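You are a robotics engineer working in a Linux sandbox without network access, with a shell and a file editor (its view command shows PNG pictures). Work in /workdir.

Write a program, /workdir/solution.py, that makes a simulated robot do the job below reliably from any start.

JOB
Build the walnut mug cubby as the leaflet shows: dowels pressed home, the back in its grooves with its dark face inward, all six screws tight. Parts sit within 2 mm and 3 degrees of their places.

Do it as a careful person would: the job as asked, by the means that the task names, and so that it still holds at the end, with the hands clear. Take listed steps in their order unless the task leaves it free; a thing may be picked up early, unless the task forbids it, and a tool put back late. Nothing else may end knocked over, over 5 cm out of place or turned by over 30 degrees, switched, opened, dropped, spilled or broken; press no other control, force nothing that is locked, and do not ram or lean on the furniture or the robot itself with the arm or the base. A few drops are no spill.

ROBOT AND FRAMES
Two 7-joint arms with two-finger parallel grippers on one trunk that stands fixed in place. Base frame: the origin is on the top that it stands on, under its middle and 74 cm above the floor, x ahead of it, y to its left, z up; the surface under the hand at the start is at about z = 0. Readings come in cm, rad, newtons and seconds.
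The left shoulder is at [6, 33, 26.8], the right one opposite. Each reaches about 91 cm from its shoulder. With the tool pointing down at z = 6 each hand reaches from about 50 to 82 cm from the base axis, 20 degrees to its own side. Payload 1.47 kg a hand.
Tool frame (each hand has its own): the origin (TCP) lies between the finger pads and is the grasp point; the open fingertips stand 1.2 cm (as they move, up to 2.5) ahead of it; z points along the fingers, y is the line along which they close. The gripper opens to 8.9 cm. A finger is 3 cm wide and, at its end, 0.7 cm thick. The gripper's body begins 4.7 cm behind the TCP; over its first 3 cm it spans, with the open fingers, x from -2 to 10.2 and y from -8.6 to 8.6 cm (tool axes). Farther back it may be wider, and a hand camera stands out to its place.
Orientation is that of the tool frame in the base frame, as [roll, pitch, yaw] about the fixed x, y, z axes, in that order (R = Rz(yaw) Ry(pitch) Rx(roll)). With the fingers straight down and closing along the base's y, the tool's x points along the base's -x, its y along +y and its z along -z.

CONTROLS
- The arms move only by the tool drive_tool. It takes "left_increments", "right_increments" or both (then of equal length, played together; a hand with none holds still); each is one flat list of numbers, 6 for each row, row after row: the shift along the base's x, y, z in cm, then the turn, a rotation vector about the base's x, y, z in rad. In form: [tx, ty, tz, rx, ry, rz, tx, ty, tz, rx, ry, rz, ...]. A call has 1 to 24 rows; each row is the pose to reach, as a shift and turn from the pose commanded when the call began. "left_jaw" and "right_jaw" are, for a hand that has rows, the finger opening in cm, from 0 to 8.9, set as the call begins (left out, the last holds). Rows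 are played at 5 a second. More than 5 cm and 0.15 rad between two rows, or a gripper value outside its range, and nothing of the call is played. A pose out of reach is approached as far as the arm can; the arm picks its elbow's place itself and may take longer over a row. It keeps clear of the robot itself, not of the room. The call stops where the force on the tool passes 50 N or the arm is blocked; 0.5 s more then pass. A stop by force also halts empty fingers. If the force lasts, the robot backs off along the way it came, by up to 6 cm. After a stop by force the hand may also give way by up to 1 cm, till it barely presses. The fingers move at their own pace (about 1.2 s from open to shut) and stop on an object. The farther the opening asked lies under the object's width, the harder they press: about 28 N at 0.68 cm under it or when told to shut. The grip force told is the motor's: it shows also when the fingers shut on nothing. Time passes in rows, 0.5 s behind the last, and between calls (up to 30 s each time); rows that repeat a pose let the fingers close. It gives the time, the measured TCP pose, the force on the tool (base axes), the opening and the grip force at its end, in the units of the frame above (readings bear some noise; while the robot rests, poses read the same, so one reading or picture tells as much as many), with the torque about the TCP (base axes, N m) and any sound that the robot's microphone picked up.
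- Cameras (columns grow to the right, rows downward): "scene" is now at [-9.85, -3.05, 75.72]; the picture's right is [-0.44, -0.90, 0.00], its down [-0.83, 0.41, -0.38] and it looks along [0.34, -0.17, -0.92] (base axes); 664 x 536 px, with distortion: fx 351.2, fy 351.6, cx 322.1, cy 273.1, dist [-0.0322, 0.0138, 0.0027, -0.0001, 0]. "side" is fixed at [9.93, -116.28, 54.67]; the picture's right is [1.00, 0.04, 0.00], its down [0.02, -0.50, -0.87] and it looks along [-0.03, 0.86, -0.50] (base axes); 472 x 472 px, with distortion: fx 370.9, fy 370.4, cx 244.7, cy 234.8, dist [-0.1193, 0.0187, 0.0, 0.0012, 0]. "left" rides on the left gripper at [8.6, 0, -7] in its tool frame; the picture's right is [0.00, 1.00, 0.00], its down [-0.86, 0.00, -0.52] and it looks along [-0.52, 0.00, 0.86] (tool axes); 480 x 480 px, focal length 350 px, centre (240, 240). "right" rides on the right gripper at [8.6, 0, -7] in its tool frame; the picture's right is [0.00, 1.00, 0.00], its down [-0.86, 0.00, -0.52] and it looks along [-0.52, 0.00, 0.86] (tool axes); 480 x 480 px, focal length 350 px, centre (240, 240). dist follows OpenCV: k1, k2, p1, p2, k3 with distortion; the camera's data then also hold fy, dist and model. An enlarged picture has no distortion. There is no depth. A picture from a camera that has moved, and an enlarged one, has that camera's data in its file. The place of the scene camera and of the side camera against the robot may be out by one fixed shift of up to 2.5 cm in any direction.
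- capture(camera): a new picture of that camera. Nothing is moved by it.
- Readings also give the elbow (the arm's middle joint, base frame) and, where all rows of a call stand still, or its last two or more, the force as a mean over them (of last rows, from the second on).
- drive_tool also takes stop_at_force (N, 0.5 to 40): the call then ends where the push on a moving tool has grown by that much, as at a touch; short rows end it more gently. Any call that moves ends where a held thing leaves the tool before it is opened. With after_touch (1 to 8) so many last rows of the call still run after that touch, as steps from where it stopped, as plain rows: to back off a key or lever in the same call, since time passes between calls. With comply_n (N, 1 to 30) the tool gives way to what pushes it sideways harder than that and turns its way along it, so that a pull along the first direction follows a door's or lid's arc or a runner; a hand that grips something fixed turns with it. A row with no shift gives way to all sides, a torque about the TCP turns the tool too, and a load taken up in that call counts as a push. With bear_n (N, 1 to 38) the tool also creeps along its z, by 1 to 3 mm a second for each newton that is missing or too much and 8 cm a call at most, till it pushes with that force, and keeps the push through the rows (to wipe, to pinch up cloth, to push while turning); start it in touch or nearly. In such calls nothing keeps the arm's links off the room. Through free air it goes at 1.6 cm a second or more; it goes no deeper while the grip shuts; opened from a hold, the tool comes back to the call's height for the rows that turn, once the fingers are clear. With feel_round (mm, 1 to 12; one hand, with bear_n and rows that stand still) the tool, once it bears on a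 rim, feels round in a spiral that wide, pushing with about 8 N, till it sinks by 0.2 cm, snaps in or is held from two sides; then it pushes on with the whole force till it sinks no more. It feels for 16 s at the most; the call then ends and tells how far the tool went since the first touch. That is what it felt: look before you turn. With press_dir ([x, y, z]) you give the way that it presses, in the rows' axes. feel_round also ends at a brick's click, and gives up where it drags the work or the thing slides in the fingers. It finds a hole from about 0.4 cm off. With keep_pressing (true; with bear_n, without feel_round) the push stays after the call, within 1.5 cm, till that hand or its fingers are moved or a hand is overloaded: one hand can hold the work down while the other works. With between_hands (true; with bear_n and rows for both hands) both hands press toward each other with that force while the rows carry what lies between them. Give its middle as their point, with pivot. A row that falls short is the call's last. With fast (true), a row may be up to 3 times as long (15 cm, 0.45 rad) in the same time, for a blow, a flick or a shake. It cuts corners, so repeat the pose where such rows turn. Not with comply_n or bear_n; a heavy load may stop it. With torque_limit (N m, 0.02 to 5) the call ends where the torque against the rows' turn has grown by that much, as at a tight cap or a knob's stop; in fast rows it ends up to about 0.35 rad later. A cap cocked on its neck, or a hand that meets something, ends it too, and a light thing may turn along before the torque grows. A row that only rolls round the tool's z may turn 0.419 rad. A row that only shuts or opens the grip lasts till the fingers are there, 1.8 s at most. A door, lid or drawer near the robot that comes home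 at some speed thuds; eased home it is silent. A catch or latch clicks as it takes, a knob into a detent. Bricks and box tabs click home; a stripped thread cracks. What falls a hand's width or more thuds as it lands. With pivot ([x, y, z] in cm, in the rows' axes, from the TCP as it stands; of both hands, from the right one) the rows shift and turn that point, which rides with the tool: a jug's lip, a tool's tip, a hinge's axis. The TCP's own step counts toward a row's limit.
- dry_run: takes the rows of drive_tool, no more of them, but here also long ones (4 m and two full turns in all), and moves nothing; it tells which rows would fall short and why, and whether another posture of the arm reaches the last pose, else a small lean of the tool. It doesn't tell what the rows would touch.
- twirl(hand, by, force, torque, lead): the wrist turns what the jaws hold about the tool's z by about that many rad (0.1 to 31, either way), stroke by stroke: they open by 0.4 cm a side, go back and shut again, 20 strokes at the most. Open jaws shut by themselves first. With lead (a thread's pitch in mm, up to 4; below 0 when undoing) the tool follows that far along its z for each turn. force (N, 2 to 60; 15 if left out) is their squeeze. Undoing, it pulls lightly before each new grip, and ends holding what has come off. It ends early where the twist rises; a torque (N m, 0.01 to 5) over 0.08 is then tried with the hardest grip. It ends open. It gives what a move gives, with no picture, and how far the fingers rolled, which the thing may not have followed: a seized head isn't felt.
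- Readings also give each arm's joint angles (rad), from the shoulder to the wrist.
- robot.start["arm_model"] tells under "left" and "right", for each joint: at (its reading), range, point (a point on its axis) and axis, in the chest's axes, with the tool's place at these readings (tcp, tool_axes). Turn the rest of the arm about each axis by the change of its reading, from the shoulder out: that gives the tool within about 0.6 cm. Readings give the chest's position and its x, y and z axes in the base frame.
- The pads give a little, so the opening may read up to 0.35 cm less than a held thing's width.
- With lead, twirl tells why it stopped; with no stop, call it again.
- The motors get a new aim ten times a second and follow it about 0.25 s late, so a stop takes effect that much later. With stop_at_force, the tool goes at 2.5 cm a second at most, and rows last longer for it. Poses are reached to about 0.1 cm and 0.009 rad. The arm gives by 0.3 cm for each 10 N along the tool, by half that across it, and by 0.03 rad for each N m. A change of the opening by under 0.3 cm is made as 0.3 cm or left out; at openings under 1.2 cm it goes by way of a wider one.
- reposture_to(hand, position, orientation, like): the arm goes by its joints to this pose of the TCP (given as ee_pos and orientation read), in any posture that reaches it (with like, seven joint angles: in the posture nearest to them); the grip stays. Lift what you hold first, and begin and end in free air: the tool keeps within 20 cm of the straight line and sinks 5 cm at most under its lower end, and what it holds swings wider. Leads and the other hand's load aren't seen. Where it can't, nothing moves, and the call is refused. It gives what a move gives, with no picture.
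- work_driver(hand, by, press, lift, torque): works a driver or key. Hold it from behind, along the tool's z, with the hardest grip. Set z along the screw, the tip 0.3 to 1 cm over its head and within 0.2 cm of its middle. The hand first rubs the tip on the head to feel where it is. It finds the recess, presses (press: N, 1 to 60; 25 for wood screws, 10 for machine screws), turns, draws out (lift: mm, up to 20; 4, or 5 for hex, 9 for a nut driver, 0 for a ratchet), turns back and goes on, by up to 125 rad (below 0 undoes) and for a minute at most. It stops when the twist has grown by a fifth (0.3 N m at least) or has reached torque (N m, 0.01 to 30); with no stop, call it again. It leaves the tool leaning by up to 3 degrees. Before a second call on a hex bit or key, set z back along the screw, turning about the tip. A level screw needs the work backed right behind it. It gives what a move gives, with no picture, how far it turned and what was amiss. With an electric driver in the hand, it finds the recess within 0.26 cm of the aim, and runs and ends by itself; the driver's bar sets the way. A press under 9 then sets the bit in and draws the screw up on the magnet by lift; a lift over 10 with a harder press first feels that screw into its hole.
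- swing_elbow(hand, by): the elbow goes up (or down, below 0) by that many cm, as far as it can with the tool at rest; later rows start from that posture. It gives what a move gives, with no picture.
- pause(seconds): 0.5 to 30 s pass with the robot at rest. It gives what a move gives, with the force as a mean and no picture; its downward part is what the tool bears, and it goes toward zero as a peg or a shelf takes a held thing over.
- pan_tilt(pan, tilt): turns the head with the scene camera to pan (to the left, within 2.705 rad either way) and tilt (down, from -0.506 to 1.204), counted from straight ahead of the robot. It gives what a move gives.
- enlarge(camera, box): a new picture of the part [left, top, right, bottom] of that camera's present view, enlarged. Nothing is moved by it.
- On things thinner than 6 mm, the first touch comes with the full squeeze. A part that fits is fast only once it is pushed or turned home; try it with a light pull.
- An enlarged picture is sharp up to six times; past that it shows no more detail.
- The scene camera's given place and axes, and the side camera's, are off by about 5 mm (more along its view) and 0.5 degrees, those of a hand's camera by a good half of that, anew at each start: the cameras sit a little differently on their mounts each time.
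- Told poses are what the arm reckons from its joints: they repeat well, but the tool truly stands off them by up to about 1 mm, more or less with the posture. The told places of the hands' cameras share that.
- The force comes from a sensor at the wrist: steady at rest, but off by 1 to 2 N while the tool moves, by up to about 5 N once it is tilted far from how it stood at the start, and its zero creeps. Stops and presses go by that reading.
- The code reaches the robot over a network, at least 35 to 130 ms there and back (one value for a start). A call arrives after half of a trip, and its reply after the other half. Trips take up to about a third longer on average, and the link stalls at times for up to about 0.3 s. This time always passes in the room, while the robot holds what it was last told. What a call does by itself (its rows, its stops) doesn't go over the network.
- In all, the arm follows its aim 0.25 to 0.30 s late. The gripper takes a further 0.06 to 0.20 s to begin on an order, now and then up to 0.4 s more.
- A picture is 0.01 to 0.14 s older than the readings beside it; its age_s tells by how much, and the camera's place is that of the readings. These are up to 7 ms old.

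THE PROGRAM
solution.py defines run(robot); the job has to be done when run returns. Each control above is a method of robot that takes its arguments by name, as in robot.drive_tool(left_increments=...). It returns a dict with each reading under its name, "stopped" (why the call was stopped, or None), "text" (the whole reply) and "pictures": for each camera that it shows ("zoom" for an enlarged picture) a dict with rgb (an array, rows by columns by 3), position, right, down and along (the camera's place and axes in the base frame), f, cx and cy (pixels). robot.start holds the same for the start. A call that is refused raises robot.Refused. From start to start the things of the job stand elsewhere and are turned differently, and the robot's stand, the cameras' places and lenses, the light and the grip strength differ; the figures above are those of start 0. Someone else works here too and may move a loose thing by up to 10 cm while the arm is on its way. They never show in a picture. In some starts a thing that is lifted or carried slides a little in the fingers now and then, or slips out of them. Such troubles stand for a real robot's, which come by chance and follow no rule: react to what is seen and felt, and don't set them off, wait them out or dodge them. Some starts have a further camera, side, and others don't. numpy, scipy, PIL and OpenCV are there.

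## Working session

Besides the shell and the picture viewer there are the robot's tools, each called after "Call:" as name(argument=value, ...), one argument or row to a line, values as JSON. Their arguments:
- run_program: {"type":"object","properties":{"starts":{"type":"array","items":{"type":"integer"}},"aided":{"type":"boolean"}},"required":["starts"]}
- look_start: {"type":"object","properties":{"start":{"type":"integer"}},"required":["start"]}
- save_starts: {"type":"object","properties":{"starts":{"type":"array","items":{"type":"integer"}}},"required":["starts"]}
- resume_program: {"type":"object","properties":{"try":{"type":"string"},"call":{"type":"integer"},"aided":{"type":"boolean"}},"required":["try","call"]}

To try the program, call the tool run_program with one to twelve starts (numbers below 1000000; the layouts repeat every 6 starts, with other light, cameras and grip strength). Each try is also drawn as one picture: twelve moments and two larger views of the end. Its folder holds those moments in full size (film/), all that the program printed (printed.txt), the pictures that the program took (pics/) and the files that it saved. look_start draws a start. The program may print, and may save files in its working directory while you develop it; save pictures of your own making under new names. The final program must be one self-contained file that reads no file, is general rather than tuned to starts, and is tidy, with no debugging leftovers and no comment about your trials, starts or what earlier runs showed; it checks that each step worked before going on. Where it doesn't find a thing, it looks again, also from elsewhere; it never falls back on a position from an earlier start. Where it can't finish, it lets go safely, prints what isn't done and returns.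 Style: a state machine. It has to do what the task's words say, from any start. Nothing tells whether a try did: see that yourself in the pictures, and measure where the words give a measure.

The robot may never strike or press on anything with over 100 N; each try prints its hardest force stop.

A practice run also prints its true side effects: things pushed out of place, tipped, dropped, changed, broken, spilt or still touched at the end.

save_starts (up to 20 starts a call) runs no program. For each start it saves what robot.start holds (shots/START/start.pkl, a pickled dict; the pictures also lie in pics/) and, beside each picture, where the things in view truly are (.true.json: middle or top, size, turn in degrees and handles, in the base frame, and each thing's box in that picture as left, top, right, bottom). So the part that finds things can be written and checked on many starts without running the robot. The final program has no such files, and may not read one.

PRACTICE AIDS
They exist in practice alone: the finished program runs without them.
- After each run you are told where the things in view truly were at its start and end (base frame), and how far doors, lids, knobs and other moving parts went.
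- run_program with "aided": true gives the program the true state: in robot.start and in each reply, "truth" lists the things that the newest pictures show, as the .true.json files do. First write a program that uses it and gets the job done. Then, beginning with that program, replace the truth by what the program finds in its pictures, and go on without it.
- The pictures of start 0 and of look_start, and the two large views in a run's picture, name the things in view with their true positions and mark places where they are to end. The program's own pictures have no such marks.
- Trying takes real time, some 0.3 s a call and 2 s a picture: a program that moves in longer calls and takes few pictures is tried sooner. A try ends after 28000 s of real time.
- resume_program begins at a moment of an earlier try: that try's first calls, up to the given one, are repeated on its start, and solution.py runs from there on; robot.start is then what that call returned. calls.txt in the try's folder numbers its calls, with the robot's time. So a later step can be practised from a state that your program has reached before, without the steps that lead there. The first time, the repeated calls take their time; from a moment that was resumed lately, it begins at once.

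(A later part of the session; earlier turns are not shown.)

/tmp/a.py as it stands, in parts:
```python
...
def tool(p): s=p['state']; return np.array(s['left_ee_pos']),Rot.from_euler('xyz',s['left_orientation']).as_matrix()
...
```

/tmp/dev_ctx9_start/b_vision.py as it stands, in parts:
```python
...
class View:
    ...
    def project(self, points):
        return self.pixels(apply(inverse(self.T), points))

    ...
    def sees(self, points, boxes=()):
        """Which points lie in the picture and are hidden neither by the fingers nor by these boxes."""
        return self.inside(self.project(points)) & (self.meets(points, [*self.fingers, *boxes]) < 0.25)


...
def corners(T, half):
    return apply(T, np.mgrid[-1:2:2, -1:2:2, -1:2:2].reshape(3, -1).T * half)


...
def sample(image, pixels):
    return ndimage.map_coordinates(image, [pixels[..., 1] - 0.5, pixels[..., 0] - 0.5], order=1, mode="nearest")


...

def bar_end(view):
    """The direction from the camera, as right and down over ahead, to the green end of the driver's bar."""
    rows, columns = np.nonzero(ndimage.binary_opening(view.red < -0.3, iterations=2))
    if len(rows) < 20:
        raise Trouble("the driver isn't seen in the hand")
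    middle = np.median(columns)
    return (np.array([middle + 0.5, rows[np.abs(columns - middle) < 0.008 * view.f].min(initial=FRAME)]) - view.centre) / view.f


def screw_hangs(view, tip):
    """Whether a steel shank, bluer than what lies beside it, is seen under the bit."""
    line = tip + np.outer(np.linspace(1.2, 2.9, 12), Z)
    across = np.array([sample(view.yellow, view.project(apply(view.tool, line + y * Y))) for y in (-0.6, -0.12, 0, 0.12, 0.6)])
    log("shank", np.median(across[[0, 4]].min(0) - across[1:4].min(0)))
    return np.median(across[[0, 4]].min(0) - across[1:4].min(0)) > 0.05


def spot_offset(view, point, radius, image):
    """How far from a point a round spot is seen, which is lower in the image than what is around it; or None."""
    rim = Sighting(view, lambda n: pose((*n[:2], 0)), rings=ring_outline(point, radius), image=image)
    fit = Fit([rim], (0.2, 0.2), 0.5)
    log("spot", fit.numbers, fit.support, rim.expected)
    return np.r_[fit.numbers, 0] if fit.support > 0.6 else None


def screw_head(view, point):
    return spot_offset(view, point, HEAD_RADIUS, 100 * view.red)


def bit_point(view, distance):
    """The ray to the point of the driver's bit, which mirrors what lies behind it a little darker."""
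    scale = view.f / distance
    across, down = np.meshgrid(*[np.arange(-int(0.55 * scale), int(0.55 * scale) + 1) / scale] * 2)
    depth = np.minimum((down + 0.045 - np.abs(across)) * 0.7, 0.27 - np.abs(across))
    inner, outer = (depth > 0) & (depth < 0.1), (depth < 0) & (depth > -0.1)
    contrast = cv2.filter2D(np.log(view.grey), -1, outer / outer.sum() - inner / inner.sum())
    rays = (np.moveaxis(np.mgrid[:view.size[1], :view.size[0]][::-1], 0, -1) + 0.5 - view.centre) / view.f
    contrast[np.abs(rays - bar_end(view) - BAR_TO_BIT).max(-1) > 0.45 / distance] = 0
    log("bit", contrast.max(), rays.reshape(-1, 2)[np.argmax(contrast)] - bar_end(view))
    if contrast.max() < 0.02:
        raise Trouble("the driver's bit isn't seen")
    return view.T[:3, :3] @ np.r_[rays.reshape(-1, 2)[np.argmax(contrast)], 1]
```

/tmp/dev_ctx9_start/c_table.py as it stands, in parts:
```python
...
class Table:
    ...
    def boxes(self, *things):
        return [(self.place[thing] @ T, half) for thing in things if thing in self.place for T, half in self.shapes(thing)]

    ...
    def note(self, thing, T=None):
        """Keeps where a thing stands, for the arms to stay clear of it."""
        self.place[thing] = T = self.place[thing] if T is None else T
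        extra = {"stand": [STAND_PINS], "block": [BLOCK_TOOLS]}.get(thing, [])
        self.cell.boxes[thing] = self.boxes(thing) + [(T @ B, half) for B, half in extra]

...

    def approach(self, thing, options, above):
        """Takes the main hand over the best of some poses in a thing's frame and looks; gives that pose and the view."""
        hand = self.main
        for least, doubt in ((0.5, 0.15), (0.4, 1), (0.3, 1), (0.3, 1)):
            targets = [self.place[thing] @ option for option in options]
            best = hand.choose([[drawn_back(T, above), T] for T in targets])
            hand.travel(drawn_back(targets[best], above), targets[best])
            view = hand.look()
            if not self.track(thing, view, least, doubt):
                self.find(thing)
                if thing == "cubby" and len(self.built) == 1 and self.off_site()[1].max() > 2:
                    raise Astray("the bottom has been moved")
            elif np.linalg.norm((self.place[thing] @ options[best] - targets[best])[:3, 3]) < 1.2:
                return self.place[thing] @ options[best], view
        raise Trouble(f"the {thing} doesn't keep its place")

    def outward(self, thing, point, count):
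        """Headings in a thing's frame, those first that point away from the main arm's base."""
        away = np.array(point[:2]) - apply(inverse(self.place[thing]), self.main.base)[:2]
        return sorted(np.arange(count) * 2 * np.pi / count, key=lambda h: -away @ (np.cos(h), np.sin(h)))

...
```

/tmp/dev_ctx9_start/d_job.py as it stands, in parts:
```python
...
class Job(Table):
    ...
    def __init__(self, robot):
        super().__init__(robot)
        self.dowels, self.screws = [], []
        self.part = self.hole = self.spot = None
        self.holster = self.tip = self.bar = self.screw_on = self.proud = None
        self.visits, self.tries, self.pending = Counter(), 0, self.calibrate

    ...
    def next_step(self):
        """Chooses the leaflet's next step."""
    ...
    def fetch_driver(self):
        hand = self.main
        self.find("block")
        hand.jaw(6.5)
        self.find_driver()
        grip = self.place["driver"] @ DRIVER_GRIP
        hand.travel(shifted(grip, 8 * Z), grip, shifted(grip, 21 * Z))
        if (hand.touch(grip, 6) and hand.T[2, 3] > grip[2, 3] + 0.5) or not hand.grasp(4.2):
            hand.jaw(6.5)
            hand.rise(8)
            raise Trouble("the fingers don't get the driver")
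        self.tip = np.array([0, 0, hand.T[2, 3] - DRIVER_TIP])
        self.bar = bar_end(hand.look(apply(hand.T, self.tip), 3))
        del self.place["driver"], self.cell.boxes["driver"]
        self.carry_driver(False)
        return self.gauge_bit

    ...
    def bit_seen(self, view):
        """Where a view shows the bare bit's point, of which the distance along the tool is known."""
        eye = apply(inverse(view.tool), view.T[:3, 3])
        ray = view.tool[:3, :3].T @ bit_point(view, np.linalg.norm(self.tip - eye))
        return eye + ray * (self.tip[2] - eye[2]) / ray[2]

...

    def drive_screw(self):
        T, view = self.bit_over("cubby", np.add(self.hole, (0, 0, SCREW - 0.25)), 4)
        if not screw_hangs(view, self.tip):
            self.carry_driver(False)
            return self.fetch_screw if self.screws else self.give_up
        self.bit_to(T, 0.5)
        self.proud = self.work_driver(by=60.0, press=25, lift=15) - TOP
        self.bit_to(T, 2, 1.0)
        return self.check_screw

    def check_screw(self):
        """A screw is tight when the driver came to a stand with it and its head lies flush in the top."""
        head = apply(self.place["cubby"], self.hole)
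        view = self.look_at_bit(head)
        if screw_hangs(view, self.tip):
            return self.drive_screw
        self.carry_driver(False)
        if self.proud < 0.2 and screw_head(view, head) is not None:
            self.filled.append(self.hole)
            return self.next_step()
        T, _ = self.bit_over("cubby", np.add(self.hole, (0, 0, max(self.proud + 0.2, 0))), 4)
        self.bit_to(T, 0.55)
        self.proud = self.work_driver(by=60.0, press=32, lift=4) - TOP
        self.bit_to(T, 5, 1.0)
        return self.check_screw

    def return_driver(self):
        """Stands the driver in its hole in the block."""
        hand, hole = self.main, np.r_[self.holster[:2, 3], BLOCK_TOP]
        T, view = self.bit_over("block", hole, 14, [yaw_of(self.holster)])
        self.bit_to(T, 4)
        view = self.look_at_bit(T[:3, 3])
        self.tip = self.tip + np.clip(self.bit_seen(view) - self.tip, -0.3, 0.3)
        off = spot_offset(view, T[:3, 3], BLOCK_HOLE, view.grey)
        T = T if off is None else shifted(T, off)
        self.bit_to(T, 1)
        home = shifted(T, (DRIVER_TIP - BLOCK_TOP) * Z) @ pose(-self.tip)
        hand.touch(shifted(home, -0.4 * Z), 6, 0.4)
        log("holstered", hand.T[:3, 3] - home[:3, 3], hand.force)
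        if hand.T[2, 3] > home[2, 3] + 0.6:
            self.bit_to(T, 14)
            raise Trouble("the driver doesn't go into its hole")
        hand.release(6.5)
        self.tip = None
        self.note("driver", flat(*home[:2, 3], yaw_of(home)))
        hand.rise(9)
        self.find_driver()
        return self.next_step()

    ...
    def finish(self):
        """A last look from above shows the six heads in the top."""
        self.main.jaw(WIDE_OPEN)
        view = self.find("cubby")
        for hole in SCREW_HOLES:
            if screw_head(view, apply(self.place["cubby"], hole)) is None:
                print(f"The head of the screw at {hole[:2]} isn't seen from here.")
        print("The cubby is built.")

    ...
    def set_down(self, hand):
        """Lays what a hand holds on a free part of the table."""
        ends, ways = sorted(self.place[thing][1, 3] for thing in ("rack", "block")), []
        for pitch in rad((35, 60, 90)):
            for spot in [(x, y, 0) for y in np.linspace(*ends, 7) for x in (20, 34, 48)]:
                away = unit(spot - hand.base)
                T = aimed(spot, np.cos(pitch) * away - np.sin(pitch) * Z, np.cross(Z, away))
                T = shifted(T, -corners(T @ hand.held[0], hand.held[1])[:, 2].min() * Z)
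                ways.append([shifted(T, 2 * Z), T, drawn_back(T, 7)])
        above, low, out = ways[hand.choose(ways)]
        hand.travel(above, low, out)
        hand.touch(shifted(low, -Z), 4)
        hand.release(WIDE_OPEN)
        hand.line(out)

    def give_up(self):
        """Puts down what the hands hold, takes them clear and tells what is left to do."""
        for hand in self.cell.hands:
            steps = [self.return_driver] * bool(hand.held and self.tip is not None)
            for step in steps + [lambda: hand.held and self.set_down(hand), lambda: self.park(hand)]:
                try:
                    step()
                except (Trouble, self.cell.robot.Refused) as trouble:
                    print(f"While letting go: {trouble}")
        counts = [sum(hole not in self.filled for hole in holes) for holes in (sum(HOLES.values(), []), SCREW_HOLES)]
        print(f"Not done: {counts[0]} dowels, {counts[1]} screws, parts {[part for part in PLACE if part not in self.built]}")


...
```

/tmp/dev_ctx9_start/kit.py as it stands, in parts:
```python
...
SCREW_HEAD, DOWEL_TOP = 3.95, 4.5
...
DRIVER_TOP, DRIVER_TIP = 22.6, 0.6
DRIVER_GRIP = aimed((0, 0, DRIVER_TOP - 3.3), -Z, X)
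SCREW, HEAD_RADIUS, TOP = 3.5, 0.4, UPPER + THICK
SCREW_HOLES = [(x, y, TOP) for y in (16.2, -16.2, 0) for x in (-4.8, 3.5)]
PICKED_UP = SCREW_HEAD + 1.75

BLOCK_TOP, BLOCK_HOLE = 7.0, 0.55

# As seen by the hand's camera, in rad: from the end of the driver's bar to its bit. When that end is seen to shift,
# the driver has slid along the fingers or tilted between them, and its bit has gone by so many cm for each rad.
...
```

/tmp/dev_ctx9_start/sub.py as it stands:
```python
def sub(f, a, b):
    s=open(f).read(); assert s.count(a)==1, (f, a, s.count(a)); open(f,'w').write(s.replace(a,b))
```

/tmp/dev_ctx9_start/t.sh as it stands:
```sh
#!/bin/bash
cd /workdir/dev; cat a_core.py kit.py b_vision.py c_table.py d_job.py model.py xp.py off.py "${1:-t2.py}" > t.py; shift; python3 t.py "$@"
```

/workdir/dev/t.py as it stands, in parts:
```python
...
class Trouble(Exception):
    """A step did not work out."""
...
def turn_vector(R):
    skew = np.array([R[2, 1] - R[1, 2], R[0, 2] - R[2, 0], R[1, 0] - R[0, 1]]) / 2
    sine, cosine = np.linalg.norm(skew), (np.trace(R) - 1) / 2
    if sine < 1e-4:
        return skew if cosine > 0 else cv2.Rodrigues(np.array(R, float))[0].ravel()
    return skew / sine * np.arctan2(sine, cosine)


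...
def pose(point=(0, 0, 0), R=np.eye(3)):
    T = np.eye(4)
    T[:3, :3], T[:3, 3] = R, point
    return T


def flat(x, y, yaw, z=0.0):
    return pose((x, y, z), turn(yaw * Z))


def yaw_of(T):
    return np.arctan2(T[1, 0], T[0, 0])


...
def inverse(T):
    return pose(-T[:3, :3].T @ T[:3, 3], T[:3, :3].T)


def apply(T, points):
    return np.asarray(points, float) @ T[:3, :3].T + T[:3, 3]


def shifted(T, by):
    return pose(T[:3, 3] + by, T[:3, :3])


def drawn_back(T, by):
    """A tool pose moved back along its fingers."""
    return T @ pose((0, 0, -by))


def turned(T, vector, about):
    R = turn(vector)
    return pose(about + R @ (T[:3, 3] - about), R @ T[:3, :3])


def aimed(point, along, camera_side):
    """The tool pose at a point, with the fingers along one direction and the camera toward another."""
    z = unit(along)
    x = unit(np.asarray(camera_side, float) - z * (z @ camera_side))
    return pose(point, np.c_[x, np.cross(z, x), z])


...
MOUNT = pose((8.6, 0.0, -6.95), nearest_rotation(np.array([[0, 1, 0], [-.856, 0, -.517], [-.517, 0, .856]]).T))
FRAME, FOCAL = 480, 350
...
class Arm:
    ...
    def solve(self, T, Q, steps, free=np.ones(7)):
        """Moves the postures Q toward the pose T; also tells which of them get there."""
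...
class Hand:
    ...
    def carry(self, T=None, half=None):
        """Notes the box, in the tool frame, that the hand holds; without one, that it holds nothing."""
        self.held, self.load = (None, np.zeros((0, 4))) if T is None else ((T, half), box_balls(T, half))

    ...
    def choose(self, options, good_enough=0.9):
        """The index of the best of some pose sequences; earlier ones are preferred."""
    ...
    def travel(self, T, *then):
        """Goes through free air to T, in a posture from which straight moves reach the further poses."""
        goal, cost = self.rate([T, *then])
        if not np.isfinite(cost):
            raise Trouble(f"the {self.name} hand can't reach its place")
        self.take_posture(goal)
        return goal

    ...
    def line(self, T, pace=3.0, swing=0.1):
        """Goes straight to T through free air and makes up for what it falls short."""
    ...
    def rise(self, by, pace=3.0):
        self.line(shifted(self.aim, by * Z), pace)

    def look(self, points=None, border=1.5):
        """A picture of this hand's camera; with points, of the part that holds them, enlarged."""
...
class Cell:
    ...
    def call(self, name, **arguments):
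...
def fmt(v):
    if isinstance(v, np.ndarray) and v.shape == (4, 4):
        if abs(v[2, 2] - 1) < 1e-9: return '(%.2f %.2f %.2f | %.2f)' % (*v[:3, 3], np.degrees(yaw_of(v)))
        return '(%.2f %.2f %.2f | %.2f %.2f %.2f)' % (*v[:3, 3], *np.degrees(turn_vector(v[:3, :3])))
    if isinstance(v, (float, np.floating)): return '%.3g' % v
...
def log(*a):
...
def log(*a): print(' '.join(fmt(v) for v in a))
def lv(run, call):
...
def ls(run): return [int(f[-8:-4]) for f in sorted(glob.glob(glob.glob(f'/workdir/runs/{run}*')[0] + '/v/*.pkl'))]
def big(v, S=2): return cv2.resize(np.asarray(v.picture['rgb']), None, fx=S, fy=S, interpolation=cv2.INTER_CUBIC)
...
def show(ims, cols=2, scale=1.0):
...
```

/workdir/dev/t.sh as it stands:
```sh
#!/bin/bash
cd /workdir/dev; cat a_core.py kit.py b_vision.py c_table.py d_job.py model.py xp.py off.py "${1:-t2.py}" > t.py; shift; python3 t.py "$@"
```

```bash
cd /workdir/dev
python3 - <<'E'
from sub import sub
import re
s=open('b_vision.py').read()
a=s.index('def bar_end(view):'); b=s.index('def screw_hangs')
s=s[:a]+'''def bar_end(view):
    """Where, in the tool's frame, the green end of the driver's bar is seen; its width tells how far away it is."""
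    green = ndimage.binary_opening(view.red < -0.3, iterations=2)
    share = np.clip((-0.15 - view.red) / 0.3, 0, 1) * ndimage.binary_dilation(green, iterations=5)
    first, last = np.argmax(green.any(1)) + (view.f * np.array([0.012, 0.028])).astype(int)
    if last > FRAME or share[first:last].sum(1).min() < 0.025 * view.f:
        raise Trouble("the driver isn't seen in the hand")
    columns = share[first:last].mean(0)
    middle, width = np.average(np.arange(len(columns)) + 0.5, weights=columns), columns.sum()
    top = first - np.median(share[:first, int(middle - width / 4):int(middle + width / 4)].sum(0))
    return apply(inverse(view.tool) @ view.T, np.r_[(middle, top) - view.centre, view.f] * BAR_WIDTH / width)


'''+s[b:]
a=s.index('def bit_point(view, distance):')
s=s[:a]+'''def bit_point(view, tip):
    """Where near `tip`, in the tool's frame, the bit's point is seen. It mirrors what lies behind it a little darker."""
    camera = inverse(view.tool) @ view.T
    scale = view.f / np.linalg.norm(tip - camera[:3, 3])
    across, down = np.meshgrid(*[np.arange(-int(0.65 * scale), int(0.65 * scale) + 1) / scale] * 2)
    depth = np.minimum((down + 0.14 - np.abs(across)) * 0.7, 0.27 - np.abs(across))
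    inner, outer = (depth > 0) & (depth < 0.1), (depth < 0) & (depth > -0.1)
    contrast = cv2.filter2D(np.log(view.grey), -1, outer / outer.sum() - inner / inner.sum())
    pixels = np.moveaxis(np.mgrid[:view.size[1], :view.size[0]][::-1], 0, -1) + 0.5
    contrast[np.abs(pixels - view.project(apply(view.tool, tip))).max(-1) > 0.45 * scale] = 0
    ray = camera[:3, :3] @ np.r_[pixels.reshape(-1, 2)[np.argmax(contrast)] - view.centre, view.f]
    seen = camera[:3, 3] + ray * (tip[2] - camera[2, 3]) / ray[2]
    log("bit", contrast.max(), seen - tip)
    return seen if contrast.max() > 0.1 else tip
'''
open('b_vision.py','w').write(s)
s=open('kit.py').read()
a=s.index("# As seen by the hand's camera")
s=s[:a]+'''# The green end of the driver's bar, and the point about which the driver tilts in the fingers, in the tool's frame.
BAR_END, BAR_WIDTH, TILT_POINT = np.array((2.17, 0, 8.72)), 0.8, np.array((0, 0, -4.0))

# How far the wrist turns by itself when the bit seeks a screw's recess.
SEEKING_TURN = 1.3
'''
s=s.replace("PICKED_UP = SCREW_HEAD + 1.75\n","")
open('kit.py','w').write(s)
sub('c_table.py','''    def approach(self, thing, options, above):
        """Takes the main hand over the best of some poses in a thing's frame and looks; gives that pose and the view."""
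        hand = self.main
        for least, doubt in ((0.5, 0.15), (0.4, 1), (0.3, 1), (0.3, 1)):
            targets = [self.place[thing] @ option for option in options]
            best = hand.choose([[drawn_back(T, above), T] for T in targets])
            hand.travel(drawn_back(targets[best], above), targets[best])
''','''    def approach(self, thing, options, above, roll=0.0):
        """Takes the main hand over the best of some poses in a thing's frame and looks; gives that pose and the view.

        At that pose the hand will have room to roll by this angle."""
        hand = self.main
        for least, doubt in ((0.5, 0.15), (0.4, 1), (0.3, 1), (0.3, 1)):
            targets = [self.place[thing] @ option for option in options]
            ways = [[drawn_back(T, above), T, T @ flat(0, 0, roll)] for T in targets]
            best = hand.choose(ways)
            hand.travel(*ways[best])
''')
s=open('d_job.py').read()
a=s.index('        self.tip = np.array([0, 0, hand.T[2, 3] - DRIVER_TIP])'); b=s.index('    def drive_screw(self):')
s=s[:a]+'''        self.bit, self.bar = pose((0, 0, hand.T[2, 3] - DRIVER_TIP)), BAR_END
        del self.place["driver"], self.cell.boxes["driver"]
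        self.carry_driver(False)
        return self.gauge_bit

    @property
    def tip(self):
        return self.bit[:3, 3]

    def carry_driver(self, screw_on):
        hand, self.screw_on = self.main, screw_on
        hand.carry(drawn_back(self.bit, 16.5), (2.1, 2.1, 5.5))
        balls = ((9, 2.5), (6, 1), (4, 1), (2, 1), (0.5 - SCREW * screw_on, 0.5))
        hand.load = np.r_[hand.load, [(*apply(self.bit, -back * Z), radius) for back, radius in balls]]

    def look_at_bit(self, *points):
        """An enlarged view of the bit, in which the bar's end shows how the driver has slid or tilted in the fingers."""
        hand = self.main
        view = hand.look([*apply(hand.T, [self.tip, self.bar]), *points], 2.2)
        shift, sways = bar_end(view) - self.bar, np.cross([X, Y], self.bar - TILT_POINT).T
        slide, *tilt = np.linalg.solve(np.c_[Z, sways], shift)
        if abs(slide) < 0.25:  # the bar's direction is seen far better than its distance
            slide, tilt = 0, np.linalg.solve(np.c_[self.bar + shift - MOUNT[:3, 3], sways], shift)[1:]
        motion = turned(pose(slide * Z), (*tilt, 0), TILT_POINT)
        self.bit, self.bar = motion @ self.bit, apply(motion, self.bar)
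        log("bit at", self.bit, "bar", self.bar, "shift", shift)
        self.carry_driver(self.screw_on)
        return view

    def sight_bit(self, view, share, most):
        """Moves the place of the bare bit toward where a view shows it."""
        self.bit = shifted(self.bit, np.clip(share * (bit_point(view, self.tip) - self.tip), -most, most))

    def gauge_bit(self):
        """Draws the driver out, and finds its bit's point and the hole that it stood in."""
        hand = self.main
        hand.rise(max(12.1 + 1.5 * self.again - apply(hand.T, self.tip)[2], 0.5), 1.0)
        view = self.look_at_bit()
        self.sight_bit(view, 1, 0.5)
        hole = np.r_[apply(view.tool, self.tip)[:2], BLOCK_TOP]
        off = spot_offset(view, hole, BLOCK_HOLE, view.grey)
        self.holster = inverse(self.place["block"]) @ flat(*(hole if off is None else hole + off)[:2], yaw_of(view.tool))
        log("tip", self.tip, self.holster)
        hand.rise(9)
        return self.next_step()

    def bit_over(self, thing, point, above, headings=None, roll=0.0):
        """Takes the bit over a point of a thing; gives the pose that the bit is to have there, and a view of both."""
        bit = self.bit
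        options = [flat(*point[:2], heading, point[2]) @ aimed((0, 0, 0), -Z, X) @ inverse(bit)
                   for heading in headings or self.outward(thing, point, 8)]
        T, _ = self.approach(thing, options, above, roll)
        return T @ bit, self.look_at_bit(apply(self.place[thing], point))

    def bit_to(self, T, above):
        self.main.line(shifted(T, above * Z) @ inverse(self.bit))

    def work_driver(self, rise, **options):
        """Lets the driver work and draws it straight up; gives the height at which its bit ended."""
        hand = self.main
        self.cell.call("work_driver", hand=hand.name, **options)
        hand.aim, height = hand.T, apply(hand.T, self.tip)[2]
        log("worked", self.cell.reply["stopped"], "bit at", apply(hand.T, self.tip), "yaw", yaw_of(hand.T), hand.q)
        hand.rise(rise, 1.0)
        return height

    def fetch_screw(self):
        """Draws a screw out of the stand on the bit's magnet."""
        if self.again and screw_hangs(self.look_at_bit(), self.tip):
            return self.carry_screw()
        if self.tip[2] > DRIVER_GRIP[2, 3] - DRIVER_TIP + 1.5 or np.linalg.norm(turn_vector(self.bit[:3, :3])) > 0.06:
            return self.return_driver
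        self.screws.insert(0, self.screws.pop())
        head = (*self.screws[0], SCREW_HEAD)
        T, view = self.bit_over("stand", head, 3.5, roll=SEEKING_TURN)
        off = screw_head(view, apply(self.place["stand"], head))
        if off is None:
            raise Trouble("the screw isn't seen in the stand")
        self.sight_bit(view, 0.5, 0.1)
        self.bit_to(shifted(T, off), 0.55)
        self.work_driver(5, by=1.0, press=6, lift=20)
        if screw_hangs(self.look_at_bit(), self.tip):
            return self.carry_screw()
        return self.return_driver if self.tries == 3 else self.fetch_screw

    def carry_screw(self):
        del self.screws[0]
        self.carry_driver(True)
        return self.drive_screw

'''+s[b:]
open('d_job.py','w').write(s)
sub('d_job.py','''        self.proud = self.work_driver(by=60.0, press=25, lift=15) - TOP
        self.bit_to(T, 2, 1.0)
''','''        self.proud = self.work_driver(5, by=60.0, press=25, lift=15) - TOP
''')
sub('d_job.py','''        self.proud = self.work_driver(by=60.0, press=32, lift=4) - TOP
        self.bit_to(T, 5, 1.0)
''','''        self.proud = self.work_driver(5, by=60.0, press=32, lift=4) - TOP
''')
sub('d_job.py','''        self.tip = self.tip + np.clip(self.bit_seen(view) - self.tip, -0.3, 0.3)
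''','''        self.sight_bit(view, 1, 0.4)
''')
sub('d_job.py','''        home = shifted(T, (DRIVER_TIP - BLOCK_TOP) * Z) @ pose(-self.tip)
''','''        home = shifted(T, (DRIVER_TIP - BLOCK_TOP) * Z) @ inverse(self.bit)
''')
sub('d_job.py','''        if hand.T[2, 3] > home[2, 3] + 0.6:
            self.bit_to(T, 14)
''','''        if hand.T[2, 3] > home[2, 3] + 1:
            hand.rise(14)
''')
sub('d_job.py','''        self.tip = None
        self.note("driver", flat(*home[:2, 3], yaw_of(home)))
''','''        self.bit = None
        self.note("driver", flat(*T[:2, 3], yaw_of(T)))
''')
sub('d_job.py','self.holster = self.tip = self.bar','self.holster = self.bit = self.bar')
sub('d_job.py','hand.held and self.tip is not None','hand.held and self.bit is not None')
sub('d_job.py','''T = shifted(T, -corners(T @ hand.held[0], hand.held[1])[:, 2].min() * Z)''','''T = shifted(T, (hand.load[:, 3] - apply(T, hand.load[:, :3])[:, 2]).max() * Z)''')
sub('d_job.py','''        for hole in SCREW_HOLES:
            if screw_head(view, apply(self.place["cubby"], hole)) is None:
                print(f"The head of the screw at {hole[:2]} isn't seen from here.")
''','''        heads = apply(self.place["cubby"], SCREW_HOLES)
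        for hole, head, in_sight in zip(SCREW_HOLES, heads, view.sees(heads)):
            if in_sight and screw_head(view, head) is None:
                print(f"The head of the screw at {hole[:2]} isn't seen.")
''')
E
cat > t2.py <<'E'
for run in ('061_start15','063_start17'):
  print(run); k=0; J=None
  for c in ls(run):
    if c<720: continue
    v,j=lv(run,c)
    if j.__dict__.get('tip') is None or not j.main.held or v.f<351: continue
    if J is None: J=j; J.bit,J.bar=pose((0,0,j.__dict__['tip'][2])),BAR_END
    J.main.look=lambda *a:v
    _l=log; log=lambda *a:None
    try: J.look_at_bit()
    except Trouble as e: print(e)
    s=bit_point(v,J.tip); h=screw_hangs(v,J.tip); log=_l
    if k==0: J.sight_bit(v,1,.5)
    k+=1
    if k<26: print(c,fmt(J.bit),(s-J.tip).round(2),h)
E
./t.sh t2.py | cut -c1-170
```

```text
061_start15
bit 0.373 [-0.007  0.021  0.   ]
779 (0.22 0.02 18.73 | 0.00 0.58 0.00) [0. 0. 0.] False
the driver isn't seen in the hand
786 (0.22 0.02 18.73 | 0.00 0.58 0.00) [-0.04  0.04  0.  ] False
the driver isn't seen in the hand
793 (0.22 0.02 18.73 | 0.00 0.58 0.00) [0.13 0.01 0.  ] True
the driver isn't seen in the hand
802 (0.22 0.02 18.73 | 0.00 0.58 0.00) [0.12 0.02 0.  ] True
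the driver isn't seen in the hand
807 (0.22 0.02 18.73 | 0.00 0.58 0.00) [-0.12  0.09  0.  ] False
817 (0.11 0.02 19.29 | 0.01 0.31 0.00) [ 0.06 -0.03  0.  ] True
the driver isn't seen in the hand
825 (0.11 0.02 19.29 | 0.01 0.31 0.00) [ 0.02 -0.06  0.  ] True
834 (0.05 -0.01 19.29 | 0.08 0.16 0.00) [ 0.07 -0.02  0.  ] True
839 (0.10 -0.10 19.29 | 0.30 0.28 0.00) [-0.13  0.17  0.  ] False
847 (0.09 -0.10 19.29 | 0.29 0.25 0.00) [ 0.08 -0.03  0.  ] False
853 (0.06 -0.07 19.29 | 0.22 0.19 0.00) [ 0.16 -0.05  0.  ] True
860 (0.07 -0.07 19.29 | 0.22 0.19 0.00) [ 0.17 -0.06  0.  ] True
the driver isn't seen in the hand
867 (0.07 -0.07 19.29 | 0.22 0.19 0.00) [-0.05 -0.43  0.  ] False
885 (0.00 -0.06 19.29 | 0.21 0.04 0.00) [ 0.04 -0.03  0.  ] False
890 (0.01 -0.05 19.29 | 0.19 0.06 0.00) [ 0.1  -0.08  0.  ] True
897 (0.10 0.01 19.64 | 0.03 0.27 0.00) [ 0.05 -0.06  0.  ] True
903 (0.02 -0.00 19.64 | 0.06 0.07 0.00) [-0.39 -0.33  0.  ] False
910 (0.01 -0.00 19.64 | 0.06 0.05 0.00) [ 0.04 -0.02  0.  ] False
915 (0.02 0.01 19.64 | 0.04 0.08 0.00) [ 0.09 -0.05  0.  ] True
923 (0.03 0.01 19.64 | 0.04 0.10 0.00) [ 0.04 -0.06  0.  ] True
929 (-0.00 0.01 19.64 | 0.03 0.03 0.00) [-0.05 -0.06  0.  ] False
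985 (-0.08 0.01 19.64 | 0.04 -0.16 0.00) [ 0.01 -0.02  0.  ] False
988 (-0.07 0.01 19.64 | 0.04 -0.15 0.00) [ 0.01 -0.02  0.  ] False
063_start17
bit 0.34 [0.017 0.056 0.   ]
744 (0.10 0.09 18.76 | -0.10 0.22 0.00) [0. 0. 0.] False
751 (0.10 0.10 18.76 | -0.10 0.21 -0.00) [0.   0.02 0.  ] False
756 (0.09 0.10 18.76 | -0.12 0.19 -0.00) [ 0.15 -0.03  0.  ] True
765 (0.10 0.10 18.76 | -0.12 0.20 -0.00) [ 0.12 -0.01  0.  ] True
771 (0.10 0.08 18.76 | -0.06 0.22 0.00) [-0.44  0.14  0.  ] False
779 (0.10 0.08 18.76 | -0.07 0.21 0.00) [ 0.12 -0.    0.  ] False
796 (0.06 0.09 18.76 | -0.08 0.12 -0.00) [0.09 0.04 0.  ] False
801 (0.06 0.10 18.76 | -0.11 0.10 -0.00) [0.16 0.02 0.  ] True
810 (0.06 0.09 18.76 | -0.08 0.10 -0.00) [0.2  0.02 0.  ] True
816 (0.03 0.08 18.76 | -0.06 0.04 -0.00) [-0.12  0.24  0.  ] False
830 (0.02 0.09 18.76 | -0.08 0.01 -0.00) [0.12 0.03 0.  ] False
836 (-0.17 0.10 18.76 | -0.10 -0.48 -0.00) [0.42 0.06 0.  ] False
847 (-0.18 0.10 18.76 | -0.12 -0.49 -0.00) [-0.45 -0.23  0.  ] False
852 (-0.20 0.10 18.76 | -0.10 -0.53 -0.00) [ 0.26 -0.29  0.  ] True
858 (-0.19 0.09 18.76 | -0.09 -0.53 -0.00) [0.16 0.   0.  ] True
863 (-0.22 0.09 18.76 | -0.09 -0.59 -0.00) [-0.26 -0.35  0.  ] False
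869 (-0.22 0.10 18.76 | -0.10 -0.59 -0.00) [-0.02 -0.06  0.  ] False
874 (-0.22 0.09 18.76 | -0.08 -0.60 -0.00) [ 0.17 -0.01  0.  ] True
880 (-0.23 0.09 18.76 | -0.07 -0.61 -0.00) [ 0.19 -0.01  0.  ] True
885 (-0.28 0.07 18.76 | -0.02 -0.74 -0.00) [-0.2 -0.3  0. ] False
891 (-0.28 0.07 18.76 | -0.03 -0.75 -0.00) [ 0.09 -0.03  0.  ] False
914 (1.64 -0.24 18.38 | 0.75 4.15 -0.00) [-0.07  0.01  0.  ] True
920 (1.75 -0.25 18.37 | 0.77 4.43 -0.01) [-0.43 -0.19  0.  ] True
924 (1.74 -0.24 18.37 | 0.76 4.42 -0.01) [0.42 0.22 0.  ] True
934 (1.74 -0.23 18.37 | 0.74 4.41 -0.01) [-0.09 -0.2   0.  ] True
```

```bash
cd /workdir/dev; cat > t2.py <<'E'
log=lambda *a:None
ims=[]
for run in ('063_start17',):
  k=0; J=None
  for c in ls(run):
    if c<720 or c>925: continue
    v,j=lv(run,c)
    if j.__dict__.get('tip') is None or not j.main.held or v.f<351: continue
    if J is None: J=j; J.bit,J.bar=pose((0,0,j.__dict__['tip'][2])),BAR_END
    J.main.look=lambda *a:v
    J.look_at_bit()
    if c in (744,756,869,914,920,924):
        im=big(v,1)
        for d in (0,1.2,2.9):
            cv2.circle(im,tuple(int(x) for x in v.project(apply(v.tool@J.bit,d*Z))),2,(255,0,0),-1)
        ims.append(im); print(c, bar_end(v))
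show(ims,3)
E
./t.sh t2.py | cut -c1-170
```

```text
744 [2.226 0.021 8.692]
756 [2.248 0.026 8.623]
869 [2.048 0.023 8.718]
914 [ 3.093 -0.167  8.252]
920 [ 3.109 -0.166  8.212]
924 [ 3.113 -0.163  8.196]
```

View /workdir/pics/m.png

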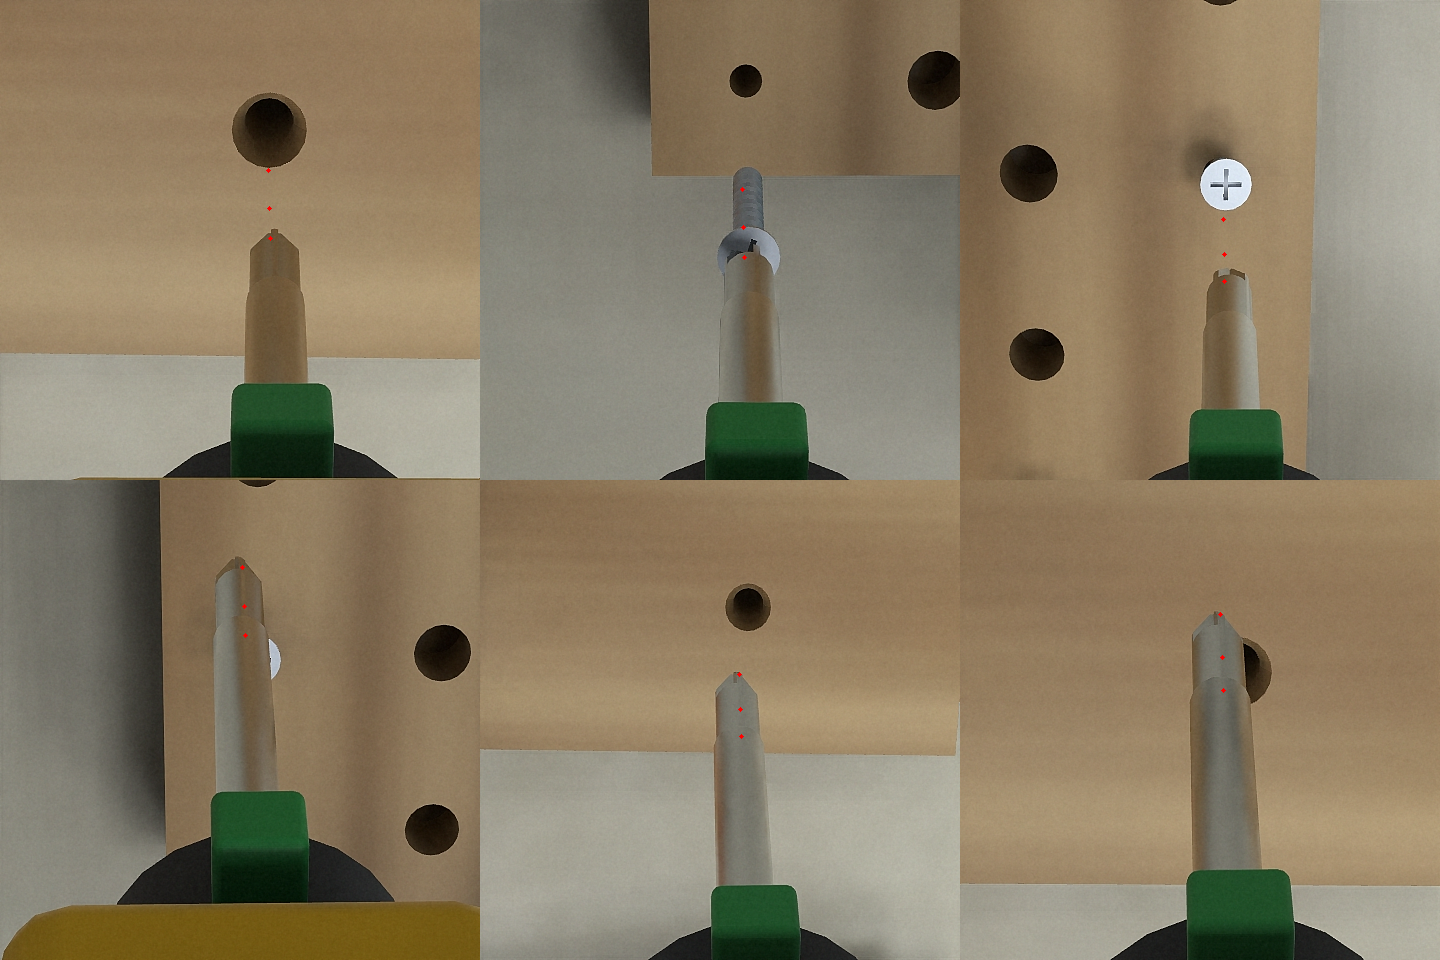

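```bash
cd /workdir/dev; python3 - <<'E'
from sub import sub
sub('d_job.py','''        slide, *tilt = np.linalg.solve(np.c_[Z, sways], shift)
        if abs(slide) < 0.25:  # the bar's direction is seen far better than its distance
            slide, tilt = 0, np.linalg.solve(np.c_[self.bar + shift - MOUNT[:3, 3], sways], shift)[1:]
''','''        slide = np.linalg.solve(np.c_[Z, sways], shift)[0]
        slide *= 1 if abs(slide) > 0.25 else 0.3  # the bar's direction is seen far better than its distance
        tilt = np.linalg.solve(np.c_[self.bar + shift - MOUNT[:3, 3], sways], shift - slide * Z)[1:]
''')
sub('kit.py','np.array((0, 0, -4.0))','np.array((0, 0, 0.5))')
sub('kit.py','np.array((2.17, 0, 8.72))','np.array((2.19, 0, 8.72))')
s=open('b_vision.py').read()
a=s.index('\n\ndef bit_point(')
open('b_vision.py','w').write(s[:a])
s=open('d_job.py').read()
a=s.index('    def sight_bit('); b=s.index('    def bit_over(')
s=s[:a]+'''    def gauge_bit(self):
        """Draws the driver out; the hole that it stood in shows where its bit is."""
        hand = self.main
        hand.rise(max(12.1 + 1.5 * self.again - apply(hand.T, self.tip)[2], 0.5), 1.0)
        view = self.look_at_bit()
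        hole = np.r_[apply(view.tool, self.tip)[:2], BLOCK_TOP]
        off = spot_offset(view, hole, BLOCK_HOLE, view.grey)
        if off is not None:
            hole, self.bit = hole + off, shifted(self.bit, off @ view.tool[:3, :3])
        self.holster = inverse(self.place["block"]) @ flat(*hole[:2], yaw_of(view.tool))
        log("tip", self.tip, self.holster)
        hand.rise(9)
        return self.next_step()

'''+s[b:]
s=s.replace("        self.sight_bit(view, 0.5, 0.1)\n","").replace("        self.sight_bit(view, 1, 0.4)\n","")
s=s.replace("screw_hangs(self.look_at_bit(), self.tip)","screw_hangs(self.look_at_bit(), self.bit)").replace("screw_hangs(view, self.tip)","screw_hangs(view, self.bit)")
open('d_job.py','w').write(s)
sub('b_vision.py','''def screw_hangs(view, tip):
    """Whether a steel shank, bluer than what lies beside it, is seen under the bit."""
    line = tip + np.outer(np.linspace(1.2, 2.9, 12), Z)
    across = np.array([sample(view.yellow, view.project(apply(view.tool, line + y * Y))) for y in (-0.6, -0.12, 0, 0.12, 0.6)])
''','''def screw_hangs(view, bit):
    """Whether a steel shank, bluer than what lies beside it, is seen under the bit."""
    line = np.outer(np.linspace(1.2, 2.9, 12), Z)
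    across = np.array([sample(view.yellow, view.project(apply(view.tool @ bit, line + y * Y)))
                       for y in (-0.6, -0.12, 0, 0.12, 0.6)])
''')
E
cat > t2.py <<'E'
log=lambda *a:None
FRAME=490
ims=[]
for run in ('061_start15','062_start16','063_start17','063_start18'):
  k=0; J=None; print(run)
  L=[l for l in open(f'/workdir/runs/{run}/log.txt') if 'worked' in l and 'come to a stand' in l]
  W={int(l[1:l.index(' ')]):np.array([float(x) for x in l[l.rindex('[')+1:].strip(']\n').split()]) for l in L}
  last=None
  for c in ls(run):
    if c<720: continue
    v,j=lv(run,c)
    if j.__dict__.get('tip') is None or not j.main.held or v.f<351: continue
    if J is None: J=j; J.bit,J.bar=pose((0,0,j.__dict__['tip'][2])),BAR_END
    J.main.look=lambda *a:v
    J.look_at_bit()
    if k==0:
        hole = np.r_[apply(v.tool, J.tip)[:2], BLOCK_TOP]; off = spot_offset(v, hole, BLOCK_HOLE, v.grey); print('gauge',J.tip.round(2),(off @ v.tool[:3, :3]).round(2)); J.bit=shifted(J.bit, off @ v.tool[:3, :3])
    k+=1
    w=[x for x in W if 0<c-x<4]
    if w:
        head=apply(j.place['cubby'],j.hole); off=screw_head(v,head); R=v.tool[:3,:3]
        p=W[w[0]]+R@(J.tip-j.__dict__['tip'])
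        print(c,fmt(J.bit),(R.T@(head+off-p)).round(2), screw_hangs(v,J.bit))
    if run=='063_start17' and c in (914,920,924):
        im=big(v,1); print(c,fmt(J.bit),screw_hangs(v,J.bit))
        for d in (0,1.2,2.9):
            cv2.circle(im,tuple(int(x) for x in v.project(apply(v.tool@J.bit,d*Z))),2,(255,0,0),-1)
        ims.append(im)
show(ims,3)
E
./t.sh t2.py | cut -c1-170
```

```text
061_start15
gauge [ 0.25 -0.   18.73] [-0.05 -0.    0.  ]
807 (0.19 0.04 18.72 | -0.15 0.75 -0.00) [ 0.01 -0.03 -0.03] False
839 (0.10 -0.15 19.23 | 0.45 0.48 0.00) [ 0.05 -0.04 -0.13] False
867 (0.08 -0.11 19.16 | 0.32 0.41 -0.00) [-0.02  0.01 -0.04] False
929 (0.01 -0.02 19.53 | 0.04 0.23 -0.00) [-0.04  0.    0.03] False
062_start16
gauge [-0.02 -0.03 18.73] [ 0.26 -0.09 -0.  ]Traceback (most recent call last):
  File "/workdir/dev/t.py", line 2092, in <module>
    J.look_at_bit()
    ~~~~~~~~~~~~~^^
  File "/workdir/dev/t.py", line 1768, in look_at_bit
    shift, sways = bar_end(view) - self.bar, np.cross([X, Y], self.bar - TILT_POINT).T
                   ~~~~~~~^^^^^^
  File "/workdir/dev/t.py", line 961, in bar_end
    raise Trouble("the driver isn't seen in the hand")
Trouble: the driver isn't seen in the hand
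```

View /workdir/pics/m.png

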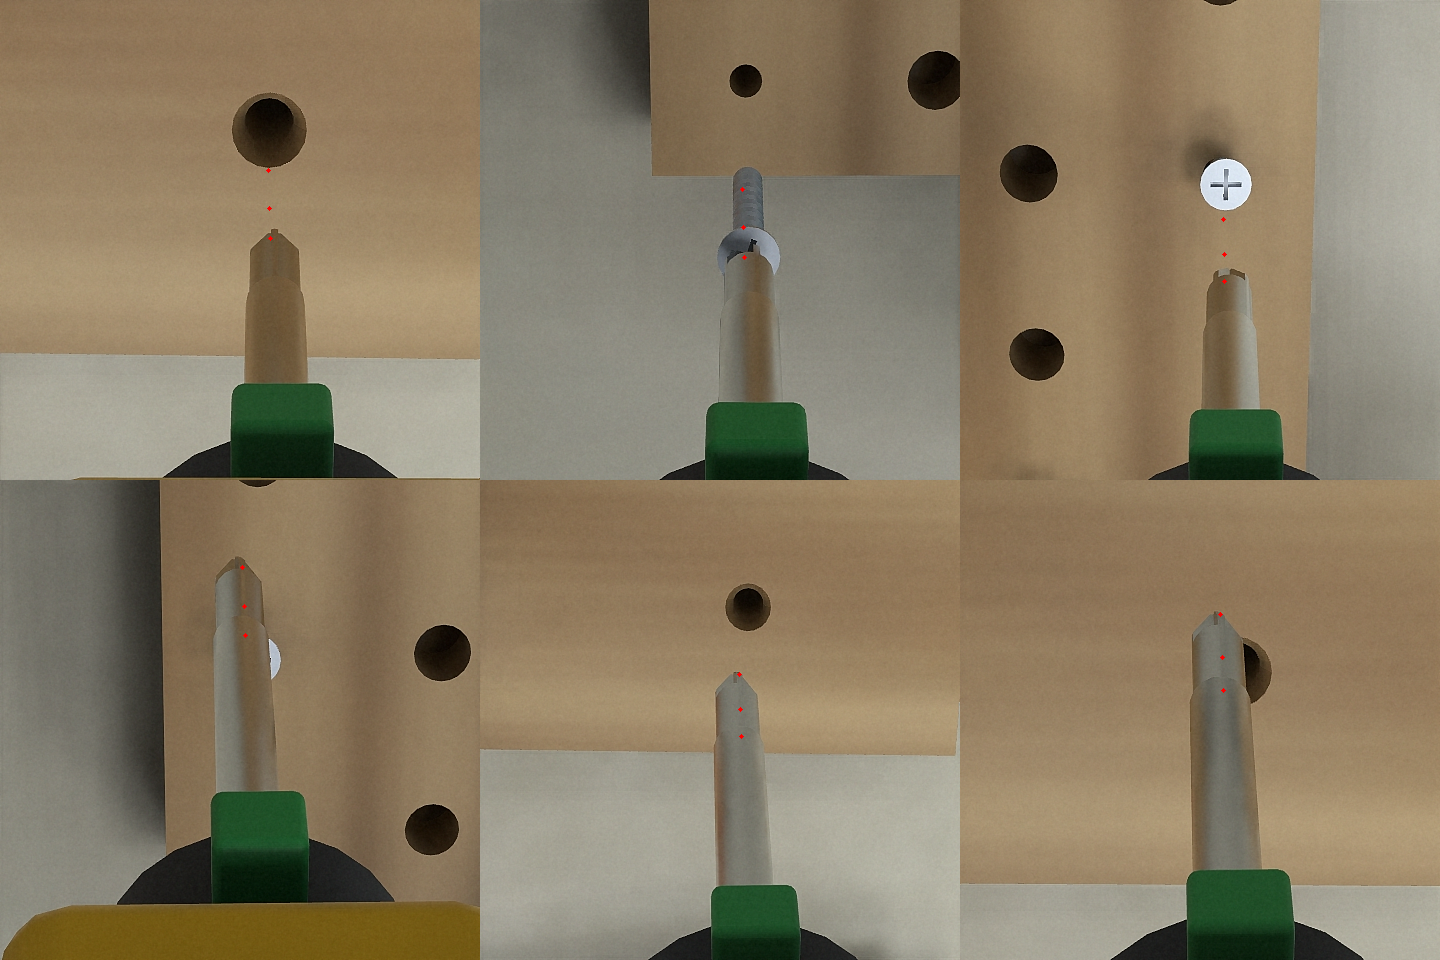

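```bash
cd /workdir/dev; sed -i 's/^    J.look_at_bit()$/    try: J.look_at_bit()\n    except Trouble: pass/; s/^FRAME=490/FRAME=498/' t2.py; ./t.sh t2.py | cut -c1-170; grep -E "bit at|\] bit " ../runs/062_start16/log.txt | head -12 | cut -c1-120
```

```text
061_start15
gauge [ 0.25 -0.   18.73] [-0.05 -0.    0.  ]
807 (0.19 0.04 18.72 | -0.15 0.75 -0.00) [ 0.01 -0.03 -0.03] False
839 (0.10 -0.15 19.23 | 0.45 0.48 0.00) [ 0.05 -0.04 -0.13] False
867 (0.08 -0.11 19.16 | 0.32 0.41 -0.00) [-0.02  0.01 -0.04] False
929 (0.01 -0.02 19.53 | 0.04 0.23 -0.00) [-0.04  0.    0.03] False
062_start16
gauge [-0.02 -0.03 18.73] [ 0.26 -0.09 -0.  ]
807 (0.20 -0.01 18.75 | -0.23 -0.20 0.00) [ 0.06  0.02 -0.14] False
837 (0.20 -0.01 18.75 | -0.23 -0.20 0.00) [-0.09  0.02 -0.13] False
862 (0.20 -0.01 18.75 | -0.23 -0.20 0.00) [-0.24 -0.07 -0.19] False
883 (-0.08 -0.01 18.72 | -0.22 -1.06 -0.00) [ 0.01 -0.02 -0.22] False
906 (-0.04 -0.00 18.61 | -0.26 -0.95 -0.00) [-0.01 -0.01  0.03] False
929 (-0.04 -0.00 18.61 | -0.26 -0.95 -0.00) [-0.17  0.04  0.03] False
063_start17
gauge [ 0.07  0.05 18.75] [-0.02  0.01 -0.  ]
771 (0.10 0.04 18.71 | -0.09 0.37 0.00) [ 0.03  0.02 -0.07] False
816 (-0.02 0.04 18.73 | -0.09 -0.01 0.00) [ 0.12 -0.02 -0.14] False
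863 (-0.25 0.05 18.64 | -0.14 -0.72 -0.00) [0.12 0.02 0.06] False
885 (-0.33 0.02 18.64 | -0.03 -1.00 -0.00) [ 0.08  0.03 -0.01] False
914 (1.88 -0.36 18.53 | 1.18 6.01 -0.01) False
920 (2.03 -0.37 18.49 | 1.20 6.49 -0.02) False
924 (2.04 -0.36 18.47 | 1.18 6.54 -0.02) False
063_start18
gauge [-0.01  0.1  18.75] [ 0.07 -0.03 -0.  ]
843 (-0.08 0.07 18.77 | -0.31 -0.48 -0.00) [ 0.18  0.06 -0.  ] False
873 (-0.17 0.06 18.72 | -0.28 -0.76 -0.00) [ 0.18  0.01 -0.03] False
897 (-0.24 0.02 18.71 | -0.14 -0.98 -0.00) [ 0.16 -0.04 -0.07] False
918 (-0.38 0.02 18.69 | -0.13 -1.42 -0.00) [ 0.23 -0.05 -0.01] False
946 (-0.36 0.02 18.64 | -0.14 -1.35 -0.00) [0.14 0.04 0.11] False
975 (-0.46 -0.01 18.66 | -0.07 -1.67 -0.01) [ 0.21  0.01 -0.03] False
[781 1382] bit at [ 0.     0.016 18.7  ] bar [  0.024 -13.294]
[781 1382] bit 0.424 [-0.005 -0.085]
[788 1393] bit at [ 0.245 -0.144 18.7  ] bar [ -0.011 -13.294]
[788 1393] bit 0.348 [ 0.006 -0.058]
[790 1433] worked None bit at [ 11.62  -10.746   5.69 ]
[793 1438] bit at [ 0.112  0.046 18.7  ] bar [  0.262 -13.199]
[802 1451] bit at [ 0.125  0.056 18.7  ] bar [  0.292 -13.236]
[804 1482] worked the driver has come to a stand: the screw is home, or wants a harder push bit at [22.686 39.821 21.41 
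[807 1485] bit at [ 0.088  0.071 18.7  ] bar [  0.339 -13.132]
[817 1499] bit at [ 0.076  0.057 18.7  ] bar [  0.295 -13.096]
[817 1499] bit 0.191 [-0.003 -0.085]
[820 1543] worked None bit at [13.629 -2.066  5.66 ]
```

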